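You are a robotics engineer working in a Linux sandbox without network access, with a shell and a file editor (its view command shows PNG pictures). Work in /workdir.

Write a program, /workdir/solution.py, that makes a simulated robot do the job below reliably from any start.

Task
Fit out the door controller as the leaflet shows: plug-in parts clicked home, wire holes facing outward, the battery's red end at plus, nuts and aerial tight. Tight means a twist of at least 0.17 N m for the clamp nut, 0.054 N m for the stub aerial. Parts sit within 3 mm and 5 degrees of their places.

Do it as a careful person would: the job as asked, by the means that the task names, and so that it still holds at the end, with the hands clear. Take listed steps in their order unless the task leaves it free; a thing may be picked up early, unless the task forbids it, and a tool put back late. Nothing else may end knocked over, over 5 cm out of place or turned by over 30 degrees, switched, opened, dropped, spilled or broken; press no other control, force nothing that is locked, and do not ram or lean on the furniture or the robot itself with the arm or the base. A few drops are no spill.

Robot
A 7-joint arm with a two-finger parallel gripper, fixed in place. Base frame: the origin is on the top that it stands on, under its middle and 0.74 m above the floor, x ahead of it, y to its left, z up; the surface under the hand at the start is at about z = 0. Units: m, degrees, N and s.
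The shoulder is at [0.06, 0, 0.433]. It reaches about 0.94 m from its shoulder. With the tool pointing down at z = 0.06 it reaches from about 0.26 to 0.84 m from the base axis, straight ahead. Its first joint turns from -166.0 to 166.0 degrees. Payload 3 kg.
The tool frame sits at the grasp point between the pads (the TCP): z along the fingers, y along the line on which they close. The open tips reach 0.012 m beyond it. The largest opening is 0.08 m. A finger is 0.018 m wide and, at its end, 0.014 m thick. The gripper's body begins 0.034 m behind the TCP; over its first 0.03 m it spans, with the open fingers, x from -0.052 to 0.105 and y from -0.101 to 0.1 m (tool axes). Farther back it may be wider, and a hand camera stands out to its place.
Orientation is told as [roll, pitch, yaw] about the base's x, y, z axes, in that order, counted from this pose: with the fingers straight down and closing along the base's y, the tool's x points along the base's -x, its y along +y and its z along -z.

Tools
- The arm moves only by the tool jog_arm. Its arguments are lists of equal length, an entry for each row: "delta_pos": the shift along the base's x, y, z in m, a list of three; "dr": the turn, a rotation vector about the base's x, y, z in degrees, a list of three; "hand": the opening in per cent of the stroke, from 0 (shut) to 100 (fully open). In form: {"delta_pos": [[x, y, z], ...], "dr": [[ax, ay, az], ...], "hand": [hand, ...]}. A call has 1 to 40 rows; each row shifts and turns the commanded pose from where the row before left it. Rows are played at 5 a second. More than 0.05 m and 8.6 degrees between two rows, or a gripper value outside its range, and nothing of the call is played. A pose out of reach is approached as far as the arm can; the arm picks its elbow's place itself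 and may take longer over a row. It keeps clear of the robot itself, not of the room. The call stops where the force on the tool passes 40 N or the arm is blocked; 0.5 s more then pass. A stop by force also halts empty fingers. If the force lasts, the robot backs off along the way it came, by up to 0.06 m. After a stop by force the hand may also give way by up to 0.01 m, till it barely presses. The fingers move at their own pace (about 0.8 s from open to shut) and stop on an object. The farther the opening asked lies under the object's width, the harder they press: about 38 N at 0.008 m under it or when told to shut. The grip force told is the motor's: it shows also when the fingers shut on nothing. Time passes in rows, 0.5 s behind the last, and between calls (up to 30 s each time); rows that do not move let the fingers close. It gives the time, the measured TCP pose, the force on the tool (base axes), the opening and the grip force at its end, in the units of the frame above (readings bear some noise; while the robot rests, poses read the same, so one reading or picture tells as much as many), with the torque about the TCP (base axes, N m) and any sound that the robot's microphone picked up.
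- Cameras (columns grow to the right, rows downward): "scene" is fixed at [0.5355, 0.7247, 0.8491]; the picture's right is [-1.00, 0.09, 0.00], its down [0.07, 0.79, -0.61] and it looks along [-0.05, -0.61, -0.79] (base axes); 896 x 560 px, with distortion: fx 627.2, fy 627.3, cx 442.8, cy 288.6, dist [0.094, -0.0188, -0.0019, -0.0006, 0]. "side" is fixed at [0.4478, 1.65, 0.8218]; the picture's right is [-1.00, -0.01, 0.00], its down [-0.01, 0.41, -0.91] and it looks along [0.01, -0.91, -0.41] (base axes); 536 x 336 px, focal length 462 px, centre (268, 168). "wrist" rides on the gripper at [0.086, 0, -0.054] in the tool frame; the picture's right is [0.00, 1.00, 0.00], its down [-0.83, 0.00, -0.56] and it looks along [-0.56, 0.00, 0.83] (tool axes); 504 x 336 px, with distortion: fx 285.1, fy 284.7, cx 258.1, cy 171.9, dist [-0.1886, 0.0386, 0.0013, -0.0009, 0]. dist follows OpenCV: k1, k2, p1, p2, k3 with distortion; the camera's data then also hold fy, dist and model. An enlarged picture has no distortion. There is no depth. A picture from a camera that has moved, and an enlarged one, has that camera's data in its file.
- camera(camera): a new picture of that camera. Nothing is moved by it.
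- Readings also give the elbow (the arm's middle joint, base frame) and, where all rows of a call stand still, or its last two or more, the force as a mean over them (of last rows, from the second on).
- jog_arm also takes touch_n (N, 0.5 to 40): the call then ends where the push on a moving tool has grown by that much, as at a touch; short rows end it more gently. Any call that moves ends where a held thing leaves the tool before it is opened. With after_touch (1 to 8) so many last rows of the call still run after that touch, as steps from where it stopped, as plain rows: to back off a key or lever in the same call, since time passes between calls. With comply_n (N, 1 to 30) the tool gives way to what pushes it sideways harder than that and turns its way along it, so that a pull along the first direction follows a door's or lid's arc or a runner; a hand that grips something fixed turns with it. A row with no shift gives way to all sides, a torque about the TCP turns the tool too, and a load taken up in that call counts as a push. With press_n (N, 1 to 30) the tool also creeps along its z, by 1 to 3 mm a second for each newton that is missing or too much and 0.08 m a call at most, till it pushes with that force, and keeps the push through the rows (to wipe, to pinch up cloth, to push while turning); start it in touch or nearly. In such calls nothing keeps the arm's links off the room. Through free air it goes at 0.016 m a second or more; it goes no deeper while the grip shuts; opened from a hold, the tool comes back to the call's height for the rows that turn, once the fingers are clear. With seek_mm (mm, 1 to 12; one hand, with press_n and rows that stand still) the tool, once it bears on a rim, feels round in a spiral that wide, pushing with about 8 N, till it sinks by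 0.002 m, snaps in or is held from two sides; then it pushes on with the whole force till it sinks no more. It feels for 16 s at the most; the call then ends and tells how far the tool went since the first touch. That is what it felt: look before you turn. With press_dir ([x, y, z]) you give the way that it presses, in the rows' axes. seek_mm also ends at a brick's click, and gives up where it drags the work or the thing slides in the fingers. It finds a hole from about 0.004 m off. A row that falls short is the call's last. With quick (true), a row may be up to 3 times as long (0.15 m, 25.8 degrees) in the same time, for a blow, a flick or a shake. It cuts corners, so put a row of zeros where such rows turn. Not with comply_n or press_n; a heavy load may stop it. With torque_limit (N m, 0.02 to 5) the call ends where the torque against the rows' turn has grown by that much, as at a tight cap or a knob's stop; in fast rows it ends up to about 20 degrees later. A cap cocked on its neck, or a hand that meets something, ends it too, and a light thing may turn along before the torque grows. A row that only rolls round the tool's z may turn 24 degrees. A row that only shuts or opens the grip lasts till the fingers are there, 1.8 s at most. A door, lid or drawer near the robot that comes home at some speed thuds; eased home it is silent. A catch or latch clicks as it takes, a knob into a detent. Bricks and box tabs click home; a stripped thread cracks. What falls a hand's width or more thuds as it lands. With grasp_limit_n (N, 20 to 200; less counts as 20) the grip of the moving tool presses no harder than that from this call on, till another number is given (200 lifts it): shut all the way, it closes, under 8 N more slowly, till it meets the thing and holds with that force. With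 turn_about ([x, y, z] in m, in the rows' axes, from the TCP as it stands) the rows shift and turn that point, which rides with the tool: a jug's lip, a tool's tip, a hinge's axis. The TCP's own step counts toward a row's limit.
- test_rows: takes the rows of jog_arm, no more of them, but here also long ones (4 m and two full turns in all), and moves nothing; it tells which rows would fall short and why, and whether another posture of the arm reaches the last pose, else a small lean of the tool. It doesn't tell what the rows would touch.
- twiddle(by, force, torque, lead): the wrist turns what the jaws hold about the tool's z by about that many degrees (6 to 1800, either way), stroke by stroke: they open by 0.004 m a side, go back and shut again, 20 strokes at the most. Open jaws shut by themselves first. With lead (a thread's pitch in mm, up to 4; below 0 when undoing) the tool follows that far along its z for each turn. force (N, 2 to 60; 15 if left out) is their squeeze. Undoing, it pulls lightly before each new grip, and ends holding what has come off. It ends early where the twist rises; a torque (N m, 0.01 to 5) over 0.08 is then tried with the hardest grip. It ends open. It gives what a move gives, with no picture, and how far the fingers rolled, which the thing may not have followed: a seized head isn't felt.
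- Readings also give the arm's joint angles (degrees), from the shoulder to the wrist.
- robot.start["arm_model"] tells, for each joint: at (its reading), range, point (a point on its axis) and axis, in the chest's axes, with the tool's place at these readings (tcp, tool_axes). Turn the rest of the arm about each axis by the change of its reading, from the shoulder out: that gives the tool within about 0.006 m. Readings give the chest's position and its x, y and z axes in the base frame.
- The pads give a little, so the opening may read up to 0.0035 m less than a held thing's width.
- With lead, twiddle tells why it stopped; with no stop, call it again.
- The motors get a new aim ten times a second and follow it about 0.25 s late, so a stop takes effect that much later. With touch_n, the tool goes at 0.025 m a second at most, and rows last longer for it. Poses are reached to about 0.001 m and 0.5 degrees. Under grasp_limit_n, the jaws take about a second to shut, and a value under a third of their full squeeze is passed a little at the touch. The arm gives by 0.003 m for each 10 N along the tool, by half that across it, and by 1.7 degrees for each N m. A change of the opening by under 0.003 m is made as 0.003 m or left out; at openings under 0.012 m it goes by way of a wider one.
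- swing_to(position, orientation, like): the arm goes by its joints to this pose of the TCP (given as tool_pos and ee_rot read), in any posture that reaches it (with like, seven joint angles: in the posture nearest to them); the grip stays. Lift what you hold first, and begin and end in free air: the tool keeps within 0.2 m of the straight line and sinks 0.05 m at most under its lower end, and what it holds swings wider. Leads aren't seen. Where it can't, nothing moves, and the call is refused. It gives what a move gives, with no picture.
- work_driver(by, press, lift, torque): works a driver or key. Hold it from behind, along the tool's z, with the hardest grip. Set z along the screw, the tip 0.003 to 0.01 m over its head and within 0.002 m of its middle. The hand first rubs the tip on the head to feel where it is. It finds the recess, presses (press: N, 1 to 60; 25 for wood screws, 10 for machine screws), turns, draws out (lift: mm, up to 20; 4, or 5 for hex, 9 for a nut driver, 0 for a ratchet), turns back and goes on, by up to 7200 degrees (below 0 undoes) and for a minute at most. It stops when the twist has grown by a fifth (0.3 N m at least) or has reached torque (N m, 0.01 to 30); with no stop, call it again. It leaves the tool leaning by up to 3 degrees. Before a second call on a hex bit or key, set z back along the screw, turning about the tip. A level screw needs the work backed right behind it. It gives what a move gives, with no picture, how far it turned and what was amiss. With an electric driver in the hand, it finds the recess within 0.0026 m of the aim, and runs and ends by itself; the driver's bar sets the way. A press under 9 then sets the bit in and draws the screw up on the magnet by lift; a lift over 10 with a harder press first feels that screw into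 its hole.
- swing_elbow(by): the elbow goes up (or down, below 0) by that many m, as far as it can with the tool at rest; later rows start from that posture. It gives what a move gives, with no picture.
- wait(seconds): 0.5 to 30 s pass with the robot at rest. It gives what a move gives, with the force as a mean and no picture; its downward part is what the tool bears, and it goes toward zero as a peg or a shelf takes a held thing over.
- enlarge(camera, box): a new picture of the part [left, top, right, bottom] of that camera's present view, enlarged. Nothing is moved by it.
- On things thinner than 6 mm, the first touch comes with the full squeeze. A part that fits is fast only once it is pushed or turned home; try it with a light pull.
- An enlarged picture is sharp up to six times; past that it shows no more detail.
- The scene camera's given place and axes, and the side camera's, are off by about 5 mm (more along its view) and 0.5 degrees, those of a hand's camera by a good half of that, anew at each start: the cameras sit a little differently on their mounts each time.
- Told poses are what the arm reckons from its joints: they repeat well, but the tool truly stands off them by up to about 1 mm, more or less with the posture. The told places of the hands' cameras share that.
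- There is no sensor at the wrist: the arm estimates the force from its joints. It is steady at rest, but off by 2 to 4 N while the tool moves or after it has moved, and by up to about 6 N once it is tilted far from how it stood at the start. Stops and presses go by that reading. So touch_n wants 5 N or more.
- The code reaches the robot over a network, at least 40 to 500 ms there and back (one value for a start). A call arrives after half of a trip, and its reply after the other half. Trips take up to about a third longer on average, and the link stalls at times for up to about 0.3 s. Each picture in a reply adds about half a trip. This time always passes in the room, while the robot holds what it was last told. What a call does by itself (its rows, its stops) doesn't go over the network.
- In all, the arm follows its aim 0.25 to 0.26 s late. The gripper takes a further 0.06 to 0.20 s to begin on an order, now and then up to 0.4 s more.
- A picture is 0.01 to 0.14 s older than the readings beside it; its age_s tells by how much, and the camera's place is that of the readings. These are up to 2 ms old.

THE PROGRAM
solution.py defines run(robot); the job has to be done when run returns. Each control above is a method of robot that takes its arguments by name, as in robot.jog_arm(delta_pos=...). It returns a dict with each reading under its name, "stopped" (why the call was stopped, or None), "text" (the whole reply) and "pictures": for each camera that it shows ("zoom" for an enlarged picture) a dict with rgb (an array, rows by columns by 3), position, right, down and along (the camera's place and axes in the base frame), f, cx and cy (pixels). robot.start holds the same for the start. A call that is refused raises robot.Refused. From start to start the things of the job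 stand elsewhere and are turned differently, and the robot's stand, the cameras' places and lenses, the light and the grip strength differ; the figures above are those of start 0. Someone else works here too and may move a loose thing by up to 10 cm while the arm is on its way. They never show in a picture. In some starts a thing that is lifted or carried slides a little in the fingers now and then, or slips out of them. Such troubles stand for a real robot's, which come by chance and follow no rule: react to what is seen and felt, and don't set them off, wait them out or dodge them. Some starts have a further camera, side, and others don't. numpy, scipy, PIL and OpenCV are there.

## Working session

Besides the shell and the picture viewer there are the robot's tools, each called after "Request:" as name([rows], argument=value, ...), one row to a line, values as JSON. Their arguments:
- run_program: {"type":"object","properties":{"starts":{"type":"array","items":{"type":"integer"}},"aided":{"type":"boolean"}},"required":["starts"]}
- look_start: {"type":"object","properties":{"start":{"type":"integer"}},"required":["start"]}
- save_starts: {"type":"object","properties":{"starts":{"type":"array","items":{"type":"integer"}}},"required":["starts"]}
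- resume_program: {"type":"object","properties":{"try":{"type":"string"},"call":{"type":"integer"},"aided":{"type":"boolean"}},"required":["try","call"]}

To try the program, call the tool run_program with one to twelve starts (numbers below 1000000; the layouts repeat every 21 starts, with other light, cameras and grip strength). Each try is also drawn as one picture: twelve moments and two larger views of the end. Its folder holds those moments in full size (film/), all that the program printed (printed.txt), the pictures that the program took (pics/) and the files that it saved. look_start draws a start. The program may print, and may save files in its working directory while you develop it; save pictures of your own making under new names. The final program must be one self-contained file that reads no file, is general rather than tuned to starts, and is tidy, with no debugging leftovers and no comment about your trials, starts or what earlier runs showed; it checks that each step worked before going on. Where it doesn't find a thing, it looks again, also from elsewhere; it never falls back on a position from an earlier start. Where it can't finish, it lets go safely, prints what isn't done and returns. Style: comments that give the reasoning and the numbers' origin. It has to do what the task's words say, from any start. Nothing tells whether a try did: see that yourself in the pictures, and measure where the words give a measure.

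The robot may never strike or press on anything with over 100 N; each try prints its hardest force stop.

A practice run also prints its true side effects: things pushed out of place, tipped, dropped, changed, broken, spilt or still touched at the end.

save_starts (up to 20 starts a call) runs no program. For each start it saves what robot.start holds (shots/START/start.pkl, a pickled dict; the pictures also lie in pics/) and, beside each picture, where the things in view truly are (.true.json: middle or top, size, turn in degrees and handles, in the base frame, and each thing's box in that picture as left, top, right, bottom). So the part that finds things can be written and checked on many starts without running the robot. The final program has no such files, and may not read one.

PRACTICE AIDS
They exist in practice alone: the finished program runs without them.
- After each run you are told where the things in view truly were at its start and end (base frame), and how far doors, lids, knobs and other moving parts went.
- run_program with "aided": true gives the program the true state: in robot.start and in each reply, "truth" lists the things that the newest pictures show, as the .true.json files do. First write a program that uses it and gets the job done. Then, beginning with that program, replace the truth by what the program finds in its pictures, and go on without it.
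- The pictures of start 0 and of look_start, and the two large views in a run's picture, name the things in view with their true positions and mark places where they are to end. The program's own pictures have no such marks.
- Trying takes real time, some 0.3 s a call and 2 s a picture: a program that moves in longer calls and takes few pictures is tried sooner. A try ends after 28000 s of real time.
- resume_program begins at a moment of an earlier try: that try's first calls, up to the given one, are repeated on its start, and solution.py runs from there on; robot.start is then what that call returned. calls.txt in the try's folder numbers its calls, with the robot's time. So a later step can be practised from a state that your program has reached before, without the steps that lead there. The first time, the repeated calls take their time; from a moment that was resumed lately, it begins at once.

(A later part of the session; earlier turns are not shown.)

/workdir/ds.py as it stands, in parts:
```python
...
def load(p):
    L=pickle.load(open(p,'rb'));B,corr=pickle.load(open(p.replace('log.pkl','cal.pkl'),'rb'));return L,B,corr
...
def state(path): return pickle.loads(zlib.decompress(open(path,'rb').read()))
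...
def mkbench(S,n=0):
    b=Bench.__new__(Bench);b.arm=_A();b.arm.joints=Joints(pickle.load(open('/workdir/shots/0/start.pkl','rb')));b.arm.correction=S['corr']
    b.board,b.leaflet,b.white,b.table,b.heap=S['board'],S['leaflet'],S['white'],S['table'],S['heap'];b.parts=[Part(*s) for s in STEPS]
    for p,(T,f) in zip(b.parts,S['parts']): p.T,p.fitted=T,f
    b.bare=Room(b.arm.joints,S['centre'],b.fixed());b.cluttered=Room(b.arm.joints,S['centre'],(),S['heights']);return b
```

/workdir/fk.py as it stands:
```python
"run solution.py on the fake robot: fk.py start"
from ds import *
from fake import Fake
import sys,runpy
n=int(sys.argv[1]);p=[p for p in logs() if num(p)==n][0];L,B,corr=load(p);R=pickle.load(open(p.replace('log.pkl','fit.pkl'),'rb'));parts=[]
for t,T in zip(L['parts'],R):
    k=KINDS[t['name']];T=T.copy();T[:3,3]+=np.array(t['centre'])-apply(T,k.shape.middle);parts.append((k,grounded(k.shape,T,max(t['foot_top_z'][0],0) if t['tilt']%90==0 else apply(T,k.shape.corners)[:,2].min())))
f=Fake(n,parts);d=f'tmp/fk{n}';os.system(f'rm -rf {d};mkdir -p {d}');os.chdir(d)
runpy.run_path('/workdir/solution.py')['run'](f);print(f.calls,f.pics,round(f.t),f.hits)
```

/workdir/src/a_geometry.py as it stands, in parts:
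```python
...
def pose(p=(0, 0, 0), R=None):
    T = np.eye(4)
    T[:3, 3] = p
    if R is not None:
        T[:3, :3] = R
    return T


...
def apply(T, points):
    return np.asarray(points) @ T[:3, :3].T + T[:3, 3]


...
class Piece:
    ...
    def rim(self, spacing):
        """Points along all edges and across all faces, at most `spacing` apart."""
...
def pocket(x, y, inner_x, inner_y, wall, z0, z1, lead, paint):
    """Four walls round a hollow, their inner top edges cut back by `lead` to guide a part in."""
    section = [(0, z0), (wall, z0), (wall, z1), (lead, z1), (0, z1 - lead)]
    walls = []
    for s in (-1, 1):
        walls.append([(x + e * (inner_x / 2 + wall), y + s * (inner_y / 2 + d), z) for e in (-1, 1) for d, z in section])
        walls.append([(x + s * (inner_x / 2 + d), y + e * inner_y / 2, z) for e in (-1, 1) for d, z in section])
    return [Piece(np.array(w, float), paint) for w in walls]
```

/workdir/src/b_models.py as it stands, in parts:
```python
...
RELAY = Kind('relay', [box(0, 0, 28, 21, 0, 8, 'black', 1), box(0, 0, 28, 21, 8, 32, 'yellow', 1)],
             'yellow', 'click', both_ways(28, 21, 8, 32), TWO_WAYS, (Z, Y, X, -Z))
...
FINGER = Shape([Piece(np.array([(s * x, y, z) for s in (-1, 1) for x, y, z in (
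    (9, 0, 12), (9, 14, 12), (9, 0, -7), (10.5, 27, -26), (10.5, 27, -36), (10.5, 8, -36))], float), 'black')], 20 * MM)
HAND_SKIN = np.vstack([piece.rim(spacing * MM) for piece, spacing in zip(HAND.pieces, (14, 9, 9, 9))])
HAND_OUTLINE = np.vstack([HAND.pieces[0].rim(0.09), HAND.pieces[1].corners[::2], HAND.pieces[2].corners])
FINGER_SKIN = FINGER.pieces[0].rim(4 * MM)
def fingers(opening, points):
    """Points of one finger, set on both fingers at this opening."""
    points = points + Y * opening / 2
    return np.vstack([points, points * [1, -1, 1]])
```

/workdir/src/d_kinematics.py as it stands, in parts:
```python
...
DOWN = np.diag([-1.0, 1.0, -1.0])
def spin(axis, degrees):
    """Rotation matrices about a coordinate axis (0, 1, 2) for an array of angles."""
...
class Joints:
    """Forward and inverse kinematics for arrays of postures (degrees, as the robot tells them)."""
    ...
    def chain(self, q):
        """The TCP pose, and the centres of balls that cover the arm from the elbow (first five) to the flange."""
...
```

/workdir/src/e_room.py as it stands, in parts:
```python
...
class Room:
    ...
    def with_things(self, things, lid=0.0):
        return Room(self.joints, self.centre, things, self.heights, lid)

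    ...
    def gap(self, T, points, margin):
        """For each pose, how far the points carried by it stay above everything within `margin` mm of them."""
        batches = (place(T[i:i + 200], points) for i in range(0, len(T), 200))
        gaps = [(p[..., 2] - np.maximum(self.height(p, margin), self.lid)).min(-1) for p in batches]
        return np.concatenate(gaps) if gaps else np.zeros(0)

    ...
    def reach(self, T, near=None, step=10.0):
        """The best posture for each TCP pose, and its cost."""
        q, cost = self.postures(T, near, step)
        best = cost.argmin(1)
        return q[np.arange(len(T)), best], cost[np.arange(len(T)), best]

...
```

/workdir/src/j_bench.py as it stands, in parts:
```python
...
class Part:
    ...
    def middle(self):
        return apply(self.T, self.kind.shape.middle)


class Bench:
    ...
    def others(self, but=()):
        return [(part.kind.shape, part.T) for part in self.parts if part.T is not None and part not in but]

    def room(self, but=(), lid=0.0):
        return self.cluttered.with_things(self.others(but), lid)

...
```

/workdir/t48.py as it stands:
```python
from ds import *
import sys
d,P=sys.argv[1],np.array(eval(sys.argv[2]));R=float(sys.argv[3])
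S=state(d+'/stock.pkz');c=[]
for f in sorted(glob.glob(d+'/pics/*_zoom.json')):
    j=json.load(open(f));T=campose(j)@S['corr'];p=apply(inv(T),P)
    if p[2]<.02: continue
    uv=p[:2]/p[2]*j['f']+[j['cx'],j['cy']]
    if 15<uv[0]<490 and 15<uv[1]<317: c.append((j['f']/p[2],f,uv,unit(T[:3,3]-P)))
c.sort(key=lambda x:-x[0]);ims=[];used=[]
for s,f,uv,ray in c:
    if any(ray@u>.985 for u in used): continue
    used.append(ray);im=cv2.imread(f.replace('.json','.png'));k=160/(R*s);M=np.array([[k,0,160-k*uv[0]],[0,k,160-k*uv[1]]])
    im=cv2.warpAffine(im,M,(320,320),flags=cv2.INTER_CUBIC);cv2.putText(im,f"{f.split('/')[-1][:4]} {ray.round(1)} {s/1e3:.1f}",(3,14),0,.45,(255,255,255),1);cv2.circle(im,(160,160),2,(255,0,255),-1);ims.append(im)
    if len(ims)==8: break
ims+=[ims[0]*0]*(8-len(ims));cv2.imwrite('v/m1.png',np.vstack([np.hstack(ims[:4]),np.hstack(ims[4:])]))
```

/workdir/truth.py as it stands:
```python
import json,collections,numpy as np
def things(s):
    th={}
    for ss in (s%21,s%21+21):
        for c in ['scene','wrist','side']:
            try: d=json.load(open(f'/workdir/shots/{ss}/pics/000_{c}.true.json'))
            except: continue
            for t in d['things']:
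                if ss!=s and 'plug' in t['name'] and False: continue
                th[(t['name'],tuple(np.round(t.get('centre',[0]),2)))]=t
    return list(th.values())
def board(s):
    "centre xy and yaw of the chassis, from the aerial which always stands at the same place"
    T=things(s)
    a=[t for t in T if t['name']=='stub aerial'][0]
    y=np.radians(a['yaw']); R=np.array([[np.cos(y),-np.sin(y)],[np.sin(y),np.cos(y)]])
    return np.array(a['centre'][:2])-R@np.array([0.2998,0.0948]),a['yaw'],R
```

View /workdir/v/m1.png

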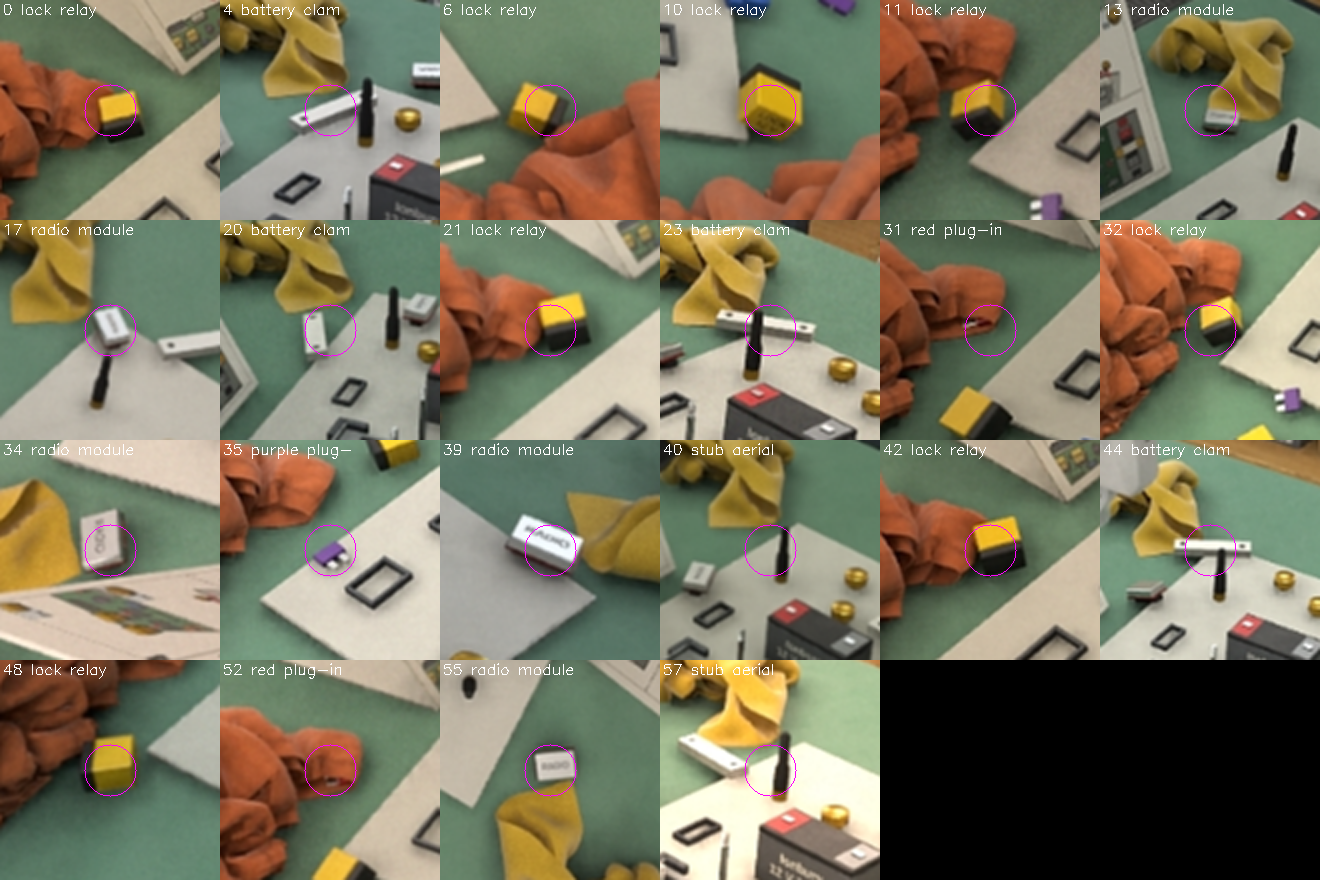

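```bash
cd /workdir; OMP_NUM_THREADS=1 python3 t48.py runs/014_start15 "[.82,-.17,.014]" .13; cat > t50.py <<'E'
from ds import *
S=state('runs/014_start15/stock.pkz');b=mkbench(S)
h=b.room().heights*.1;im=cv2.applyColorMap((np.sqrt(h/270)*255).clip(0,255).astype(np.uint8),cv2.COLORMAP_TURBO)
o=b.cluttered.origin;i,j=((np.array([.82,-.17])-o)*1e3).astype(int)
im=cv2.copyMakeBorder(im,300,300,300,300,0)[i+300-330:i+300+310,j+300-320:j+300+320][::-1,::-1].copy()
print([(p.kind.name,p.middle.round(3),p.T[:3,:3].round(2).tolist()) for p in b.parts if p.T is not None and p.kind is RELAY],b.leaflet[:3,3],b.board[:3,3],b.board[:3,0])
a=cv2.imread('v/m1.png');cv2.imwrite('v/m1.png',np.hstack([a[:,:640],im]))
E
OMP_NUM_THREADS=1 python3 t50.py; cat t36.py
```

```text
[('relay', array([ 0.626, -0.571,  0.009]), [[0.06, -0.01, 1.0], [1.0, 0.01, -0.06], [-0.01, 1.0, 0.01]]), ('relay', array([ 0.821, -0.17 ,  0.013]), [[0.9, 0.11, -0.43], [-0.44, 0.24, -0.87], [0.0, 0.96, 0.26]])] [ 3.73535079e-01 -4.92777101e-01 -2.26515127e-04] [ 0.40061961 -0.28463373 -0.0006503 ] [-9.99999548e-01  9.50281005e-04  0.00000000e+00]
from ds import *
S=state('runs/014_start15/stock.pkz');b=mkbench(S)
part=[p for p in b.parts if p.kind is RELAY and p.middle[1]<-.5][0]
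rooms={'all':b.room([part]),'nocloth':b.bare.with_things(b.others([part])),'empty':Room(b.arm.joints,S['centre'])}
print(np.linalg.norm(part.middle[:2]-[.06,0]), np.degrees(np.arctan2(part.middle[1],part.middle[0]-.06)))
for name,room in rooms.items():
  print(name)
  for lean in (-30,-20,-10,0,10,20,30,40,50):
    line=f'{lean:4d} '
    for roll in (-20,-10,0,10,20):
        Rs=np.array([spin(2,yaw)@spin(1,lean)@spin(0,roll)@DOWN for yaw in range(0,360,15)])
        best=np.zeros(len(Rs),int)
        for off in itertools.product((-.012,0,.012),(0,),(-.012,)):
            T=np.tile(pose(),(len(Rs),1,1));T[:,:3,:3]=Rs;T[:,:3,3]=part.middle+Rs@np.array(off)
            free=room.gap(T,HAND_SKIN,3)>.002;ok=np.isfinite(room.reach(T)[1])
            best=np.maximum(best,free*1+ok*2)
        line+=''.join('.ha#'[k] for k in best)+' | '
    print(line)
```

View /workdir/v/m1.png

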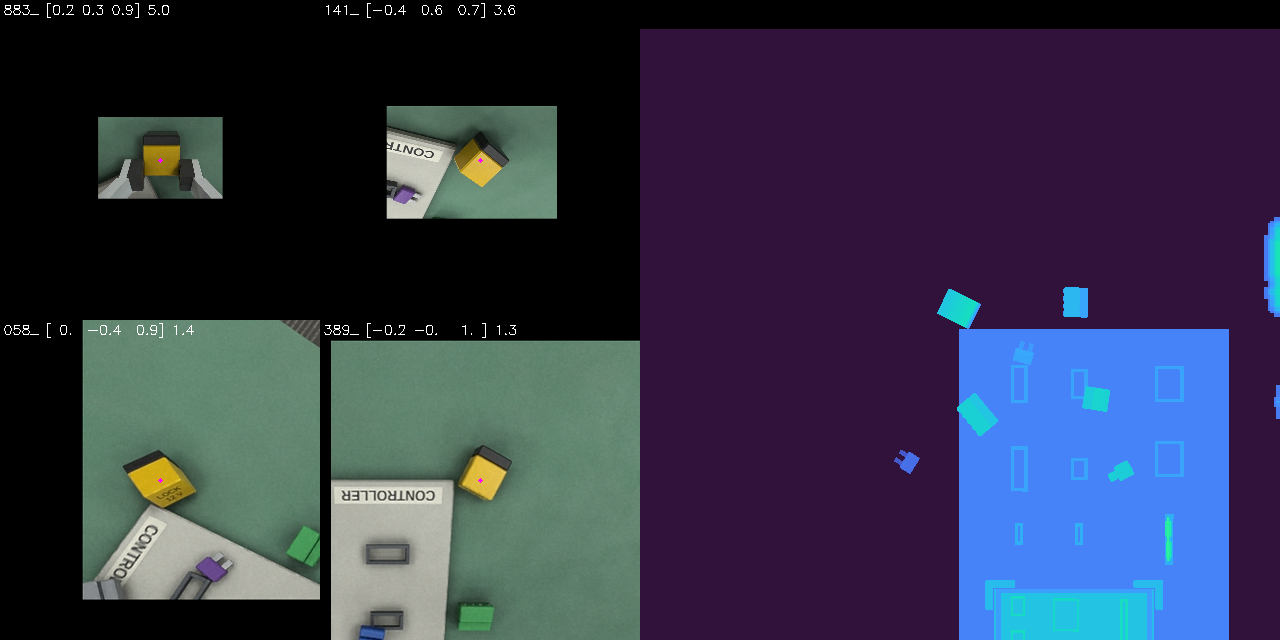

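```bash
cd /workdir; OMP_NUM_THREADS=1 python3 t48.py runs/014_start15 "[.626,-.571,.01]" .15; sed -i 's/np.array(\[.82,-.17\])/np.array([.626,-.571])/' t50.py; OMP_NUM_THREADS=1 python3 t50.py >/dev/null; OMP_NUM_THREADS=1 python3 t36.py
```

```text
0.803536221994935 -45.24569901943197
all
 -30 ...........h.......aaaa. | ...........h......aaaa.. | .................aaaa... | ...............haaaa.... | ...............aaaa..... | 
 -20 ...........h........aaa. | ...........h.......aa... | ...........h...h.aa..... | ...............aaa...... | ..........h...aaa....... | 
 -10 ...........hh........aaa | ...........h............ | ...........h............ | ........................ | ..............aa........ | 
   0 a............h.........a | ..............h......... | ........................ | ........................ | ...........aa........... | 
  10 aaaa...................h | ........................ | ........................ | ........................ | .........aaa............ | 
  20 ..aaa.................hh | ...aaa.................. | .....aa................. | .......aa............... | ...h....aaa............. | 
  30 ..aaaaa...............hh | ....aaaa................ | .....aaaa............... | ..hh..aaaa.............. | .h.h...aaaa............. | 
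  40 ...aaaa................h | h...aaaa................ | hhhh.aaaa..............h | hhhh..aaaa.............. | hhhh...aaaa............. | 
  50 ...aaaaa................ | h...aaaaa............... | .....aaaa............... | .h....aaaa.............. | .......aaaa............. | 
nocloth
 -30 ...........hhhhhh..aaaa. | ...........hhhhhh.aaaa.. | ..........hhhhhh.aaaa... | ..........hhhhhhaaaa.... | ..........hhhhhaaaa..... | 
 -20 ...........hhhhhh...aaa. | ...........hhhhh...aa... | ...........hhhhh.aa..... | ..........hhhhhaaa...... | ..........hhhh#aa....... | 
 -10 ...........hhhhh.....aaa | ...........hhhhh........ | ...........hhhh......... | ...........hhhh......... | ..........hhhhaa........ | 
   0 a............hh........a | ..............h......... | ........................ | ........................ | ...........aa........... | 
  10 aaaa..................hh | ........................ | ........................ | ........................ | .........aaa............ | 
  20 ..aaa.................hh | ...aaa.................. | .....aa................. | ....h..aa............... | ...hh...aaa............. | 
  30 ..aaaaa..............hhh | ....aaaa..............h. | ...h.aaaa............... | ..hhh.aaaa.............. | .hhhhh.aaaa............. | 
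  40 h..aaaa..............hhh | hhhhaaaa..............hh | hhhhhaaaa.............hh | hhhhh.aaaa.............h | hhhhhh.aaaa............. | 
  50 hhhaaaaa.............hhh | hhhhaaaaa............hhh | hhhhhaaaa.............hh | hhhhh.aaaa.............h | hhhhhh.aaaa............. | 
empty
 -30 #####hhhhhhhhhhhhhh##### | ###hhhhhhhhhhhhhhh###### | ##hhhhhhhhhhhhhhh####### | #hhhhhhhhhhhhhhh######## | hhhhhhhhhhhhhhh########a | 
 -20 #####hhhhhhhhhhhhhhh#### | ####hhhhhhhhhhhhhhh##### | ##hhhhhhhhhhhhhhh####### | hhhhhhhhhhhhhhh######### | hhhhhhhhhhhhhh#########h | 
 -10 #######hhhhhhhhhhhhhh### | ####hhhhhhhhhhhhhhhh#### | #hhhhhhhhhhhhhhhhh###### | hhhhhhhhhhhhhhh########h | hhhhhhhhhhhhh#########hh | 
   0 ########hhhhhhhhhhhhhhh# | #######hhhhhhhhhhhhhhhhh | hhhhhhhhhhhhhhhhhhhhhhhh | hhhhhhhhhhhhh######hhhhh | hhhhhhhhhhh#########hhhh | 
  10 ##########hhhhhhhhhhhhhh | hhh########hhhhhhhhhhhhh | hhhhhh######hhhhhhhhhhhh | hhhhhhhh########hhhhhhhh | hhhhhhhhh##########hhhhh | 
  20 hh#########hhhhhhhhhhhhh | hhh#########hhhhhhhhhhhh | hhhhh#########hhhhhhhhhh | hhhhhhh#########hhhhhhhh | hhhhhhhh#########hhhhhhh | 
  30 hh##########hhhhhhhhhhhh | hhhh#########hhhhhhhhhhh | hhhhh#########hhhhhhhhhh | hhhhhh#########hhhhhhhhh | hhhhhhh##########hhhhhhh | 
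  40 hhh#########hhhhhhhhhhhh | hhhh#########hhhhhhhhhhh | hhhhh#########hhhhhhhhhh | hhhhhh#########hhhhhhhhh | hhhhhhh#########hhhhhhhh | 
  50 hhh#########hhhhhhhhhhhh | hhhh#########hhhhhhhhhhh | hhhhh#########hhhhhhhhhh | hhhhhh#########hhhhhhhhh | hhhhhhh#########hhhhhhhh | 
```

View /workdir/v/m1.png

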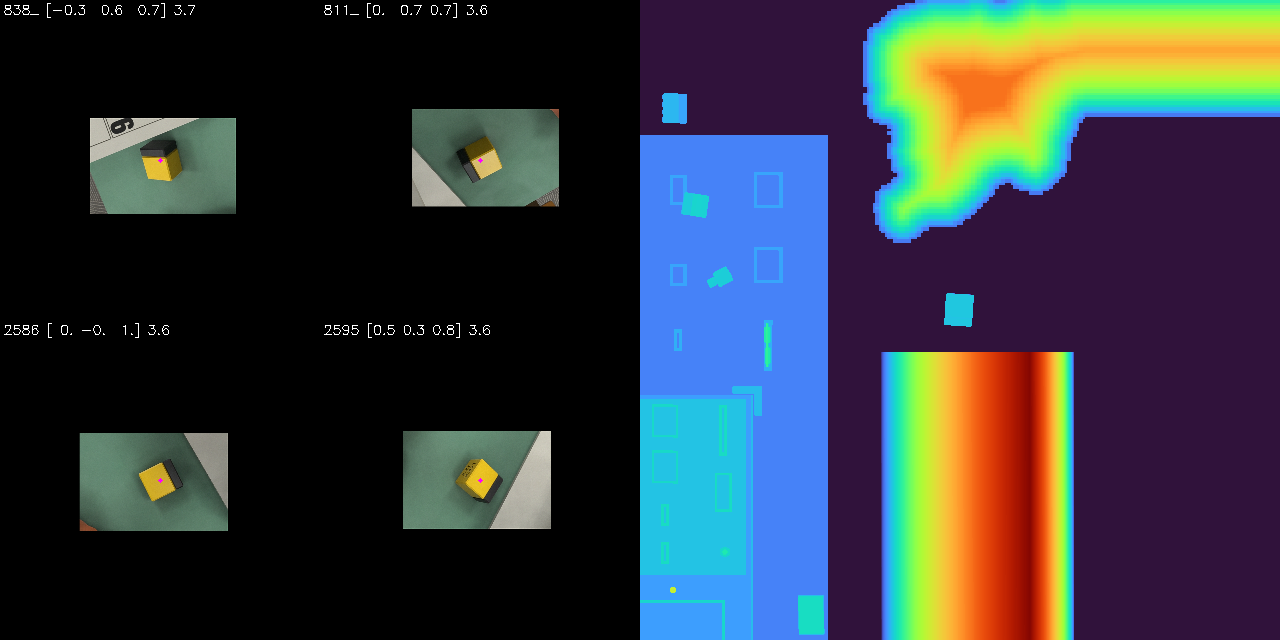

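```bash
cd /workdir; cat > t51.py <<'E'
from ds import *
S=state('runs/014_start15/stock.pkz');b=mkbench(S)
part=[p for p in b.parts if p.kind is RELAY and p.middle[1]<-.5][0]
rooms={'all':b.room(),'nocloth':b.bare.with_things(b.others())}
for name,room in rooms.items():
  print(name);found=[]
  Rs=[(yaw,lean,roll) for yaw in range(0,360,10) for lean in range(-30,61,10) for roll in range(-20,21,5)]
  RR=np.array([spin(2,y)@spin(1,l)@spin(0,r)@DOWN for y,l,r in Rs])
  pts=apply(part.T,np.vstack([p.rim(.003) for p in RELAY.shape.pieces]))-part.middle
  for side in (0,-.01,.01,-.02,.02):
   for off in (-.012,0,.012):
    for back in (.004,.008,.012,.016):
        T=np.tile(pose(),(len(RR),1,1));T[:,:3,:3]=RR;T[:,:3,3]=part.middle+RR@np.array([off,side,-back])
        op=min(.08,.048+2*abs(side))
        i=np.flatnonzero(room.gap(T,np.vstack([HAND_OUTLINE,fingers(op,FINGER.corners)]),1)>.001)
        i=i[room.gap(T[i],HAND_SKIN,5)>.0025];i=i[room.gap(T[i],fingers(op,FINGER_SKIN),1)>.0007]
        if len(i):
            c=room.reach(T[i])[1]
            found+=[(round(c[k],2),Rs[i[k]],side,off,back) for k in np.flatnonzero(np.isfinite(c))]
  print(len(found));[print('  ',f) for f in sorted(found)[:12]]
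E
time OMP_NUM_THREADS=1 python3 t51.py
```

```text
all
0
nocloth
0
real	0m3.620s
user	0m3.133s
sys	0m0.152s
```

```bash
cd /workdir; cat > t52.py <<'E'
from ds import *
S=state('runs/014_start15/stock.pkz');b=mkbench(S)
part=[p for p in b.parts if p.kind is RELAY and p.middle[1]<-.5][0]
rooms={'all':b.room([part]),'nocloth':b.bare.with_things(b.others([part]))}
Rs=[(yaw,lean,roll) for yaw in range(0,360,10) for lean in range(-30,61,10) for roll in range(-35,36,5)]
RR=np.array([spin(2,y)@spin(1,l)@spin(0,r)@DOWN for y,l,r in Rs])
for name,room in rooms.items():
 for what,P in (('top',part.middle*[1,1,0]+[0,0,.021]),('top edge',part.middle*[1,1,0]+[.008,0.008,.021]),('far',part.middle*[1,1,0]+[0,-.022,.014])):
  found=[]
  for op in (0,.04,.08):
    for s in (1,-1):
        tip=np.array([[x,s*(op/2+y),.012] for x in (-.009,.009) for y in (0,.014)]);w=tip@np.swapaxes(RR,1,2)
        c=w.mean(1);c[:,2]=w[...,2].min(1)
        T=np.tile(pose(),(len(RR),1,1));T[:,:3,:3]=RR;T[:,:3,3]=P-c
        i=np.flatnonzero(room.gap(T,np.vstack([HAND_OUTLINE,fingers(op,FINGER.corners)]),1)>.003)
        i=i[room.gap(T[i],HAND_SKIN,5)>.003]
        if len(i):
            c=room.reach(T[i])[1]
            found+=[(round(c[k],2),Rs[i[k]],op,s) for k in np.flatnonzero(np.isfinite(c))]
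  print(name,what,len(found),sorted(found)[:6])
E
time OMP_NUM_THREADS=1 python3 t52.py | sed 's/np.float64//g'; python3 - <<'E'
import cv2,numpy as np,json
ims=[]
for n in (15,36,57):
    j=json.load(open(f'/workdir/shots/{n}/pics/000_scene.json'));im=cv2.imread(f'/workdir/shots/{n}/pics/000_scene.png');R=np.array([j['right'],j['down'],j['along']]);c=R@(np.array([.64,-.57,.04])-j['position']);u,v=c[:2]/c[2]*j['f']+[j['cx'],j['cy']]
    ims.append(cv2.resize(cv2.getRectSubPix(im,(220,200),(float(u),float(v))),None,fx=2,fy=2,interpolation=cv2.INTER_CUBIC))
cv2.imwrite('/workdir/v/m1.png',np.hstack(ims))
E
```

```text
all top 6 [((0.02), (350, 0, -30), 0, -1), ((0.2), (0, 0, -10), 0.08, -1), ((0.3), (40, 50, -25), 0, -1), ((0.35), (0, 10, -10), 0.08, -1), ((1.04), (30, 50, -30), 0, -1), ((1.31), (30, 50, -35), 0, 1)]
all top edge 87 [((0.01), (350, 0, -35), 0, 1), ((0.02), (350, 0, -30), 0, 1), ((0.02), (350, 0, -25), 0, -1), ((0.1), (0, 10, -30), 0, -1), ((0.1), (350, 0, -20), 0, -1), ((0.1), (350, 0, -15), 0.04, -1)]
all far 0 []
nocloth top 20 [((0.02), (350, 0, -30), 0, -1), ((0.2), (0, 0, -10), 0.08, -1), ((0.3), (40, 50, -25), 0, -1), ((0.34), (100, 50, 25), 0, -1), ((0.35), (0, 10, -10), 0.08, -1), ((0.41), (60, 60, -10), 0, -1)]
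nocloth top edge 183 [((0.01), (350, 0, -35), 0, 1), ((0.02), (350, 0, -30), 0, 1), ((0.02), (350, 0, -25), 0, -1), ((0.1), (0, 10, -30), 0, -1), ((0.1), (350, 0, -20), 0, -1), ((0.1), (350, 0, -15), 0.04, -1)]
nocloth far 0 []
real	0m3.809s
user	0m3.532s
sys	0m0.252s
```

View /workdir/v/m1.png

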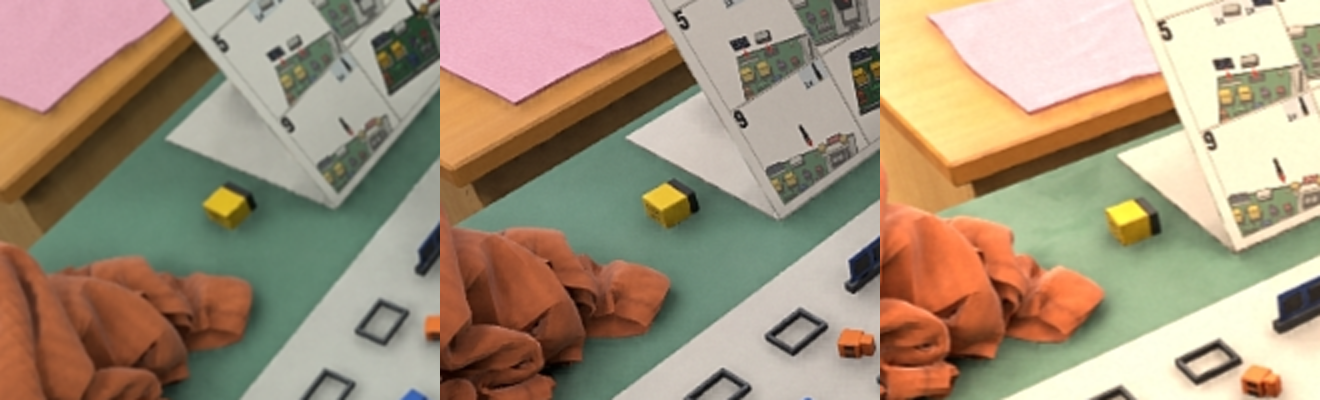

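```bash
cd /workdir; cat > t53.py <<'E'
from ds import *
ims=[]
for n,cam in ((0,'scene'),(0,'side'),(3,'scene'),(5,'scene')):
    st=pickle.load(open(f'shots/{n}/start.pkl','rb'));j=st['pictures'].get(cam)
    if j is None: continue
    J=Joints(st);T,balls=J.chain(np.array(st['joint angles']));R=np.array([j['right'],j['down'],j['along']]);K=np.array([[j['f'],0,j['cx']],[0,j.get('fy',j['f']),j['cy']],[0,0,1]])
    def pr(P): return cv2.projectPoints((np.array(P,float).reshape(-1,3)-j['position'])@R.T,np.zeros(3),np.zeros(3),K,np.array(j.get('dist',[0]*5),float))[0].reshape(-1,2)
    c=pr(apply(T,[0.03,0,-.13]))[0];s=j['f']/np.linalg.norm(T[:3,3]+Z*.13-j['position']);k=330/(.4*s)
    im=cv2.warpAffine(j['rgb'][:,:,::-1],np.array([[k,0,165-k*c[0]],[0,k,190-k*c[1]]]),(330,380),flags=cv2.INTER_CUBIC)
    for z in (-.13,-.17,-.21,-.25):
        a=np.linspace(0,2*np.pi,30);p=(pr(apply(T,np.c_[.05*np.cos(a),.05*np.sin(a),a*0+z]))-c)*k+[165,190];cv2.polylines(im,[p.astype(np.int32)],1,(255,0,255),1,cv2.LINE_AA)
    ims.append(im)
cv2.imwrite('v/m1.png',np.hstack(ims))
E
python3 t53.py
```

```text
(no output)
```

View /workdir/v/m1.png

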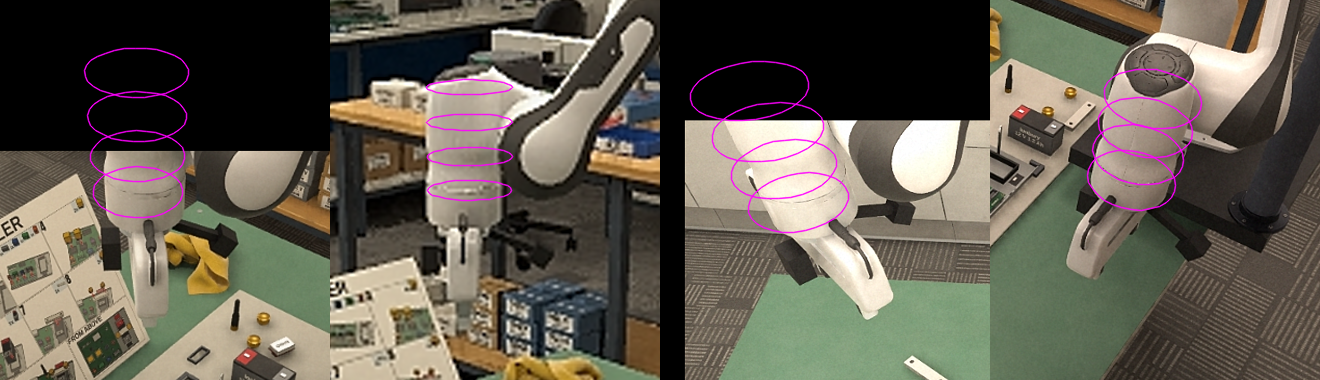

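```bash
cd /workdir; ls; ls src runs | head -100; cat mk.sh; cat fk.sh; wc -l src/*.py
```

```text
ba.py
bak
dbg.py
devlib.py
ds.py
dv.py
e1.py
e2.py
e3.py
e4.py
fake.py
fk.py
fk.sh
lg.py
mk.sh
mont.py
ortho.py
pics
runs
shots
snap.sh
solution.py
src
st1.py
start0
t1.py
t10.py
t11.py
t12.py
t13.py
t14.py
t15.py
t16.py
t17.py
t18.py
t19.py
t2.py
t20.py
t21.py
t22.py
t23.py
t24.py
t25.py
t26.py
t27.py
t28.py
t29.py
t3.py
t30.py
t31.py
t32.py
t33.py
t34.py
t35.py
t36.py
t37.py
t38.py
t39.py
t4.py
t40.py
t41.py
t42.py
t43.py
t44.py
t45.py
t46.py
t47.py
t48.py
t49.py
t5.py
t50.py
t51.py
t52.py
t53.py
t6.py
t7.py
t8.py
t9.py
tmp
truth.py
v
x_first.py
x_late.py
x_stock.py
runs:
003_start1
004_start0
005_start7
006_start1
006_start3
007_start0
008_start0
008_start2
008_start5
009_start0
009_start1
009_start12
009_start2
009_start5
009_start8
010_start0
010_start1
010_start12
010_start2
010_start5
010_start8
011_start0
011_start12
012_start10
012_start11
012_start13
012_start14
012_start3
012_start4
012_start6
012_start7
012_start9
013_start1
013_start15
013_start16
013_start17
013_start18
013_start2
013_start5
013_start8
014_start1
014_start15
014_start16
014_start17
014_start18
014_start2
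014_start5
014_start8
015_start12
015_start17
015_start19
015_start2
016_start21
016_start24
016_start25
016_start27
016_start28
016_start30
016_start31
016_start35
016_start41

src:
a_geometry.py
b_models.py
c_vision.py
d_kinematics.py
e_room.py
f_arm.py
g_board.py
h_parts.py
i_table.py
j_bench.py
k_plan.py
m_job.py
#!/bin/bash
cat src/*.py "$@" > solution.py
#!/bin/bash
cd /workdir; export OMP_NUM_THREADS=1 OPENBLAS_NUM_THREADS=1; ./mk.sh dbg.py $EXTRA
for n in "$@"; do (timeout 560 python3 fk.py $n 2>&1 | tail -5) & done; wait
   197 src/a_geometry.py
   146 src/b_models.py
   135 src/c_vision.py
   108 src/d_kinematics.py
   176 src/e_room.py
   184 src/f_arm.py
   122 src/g_board.py
   222 src/h_parts.py
   101 src/i_table.py
   235 src/j_bench.py
   242 src/k_plan.py
   433 src/m_job.py
  2301 total
```

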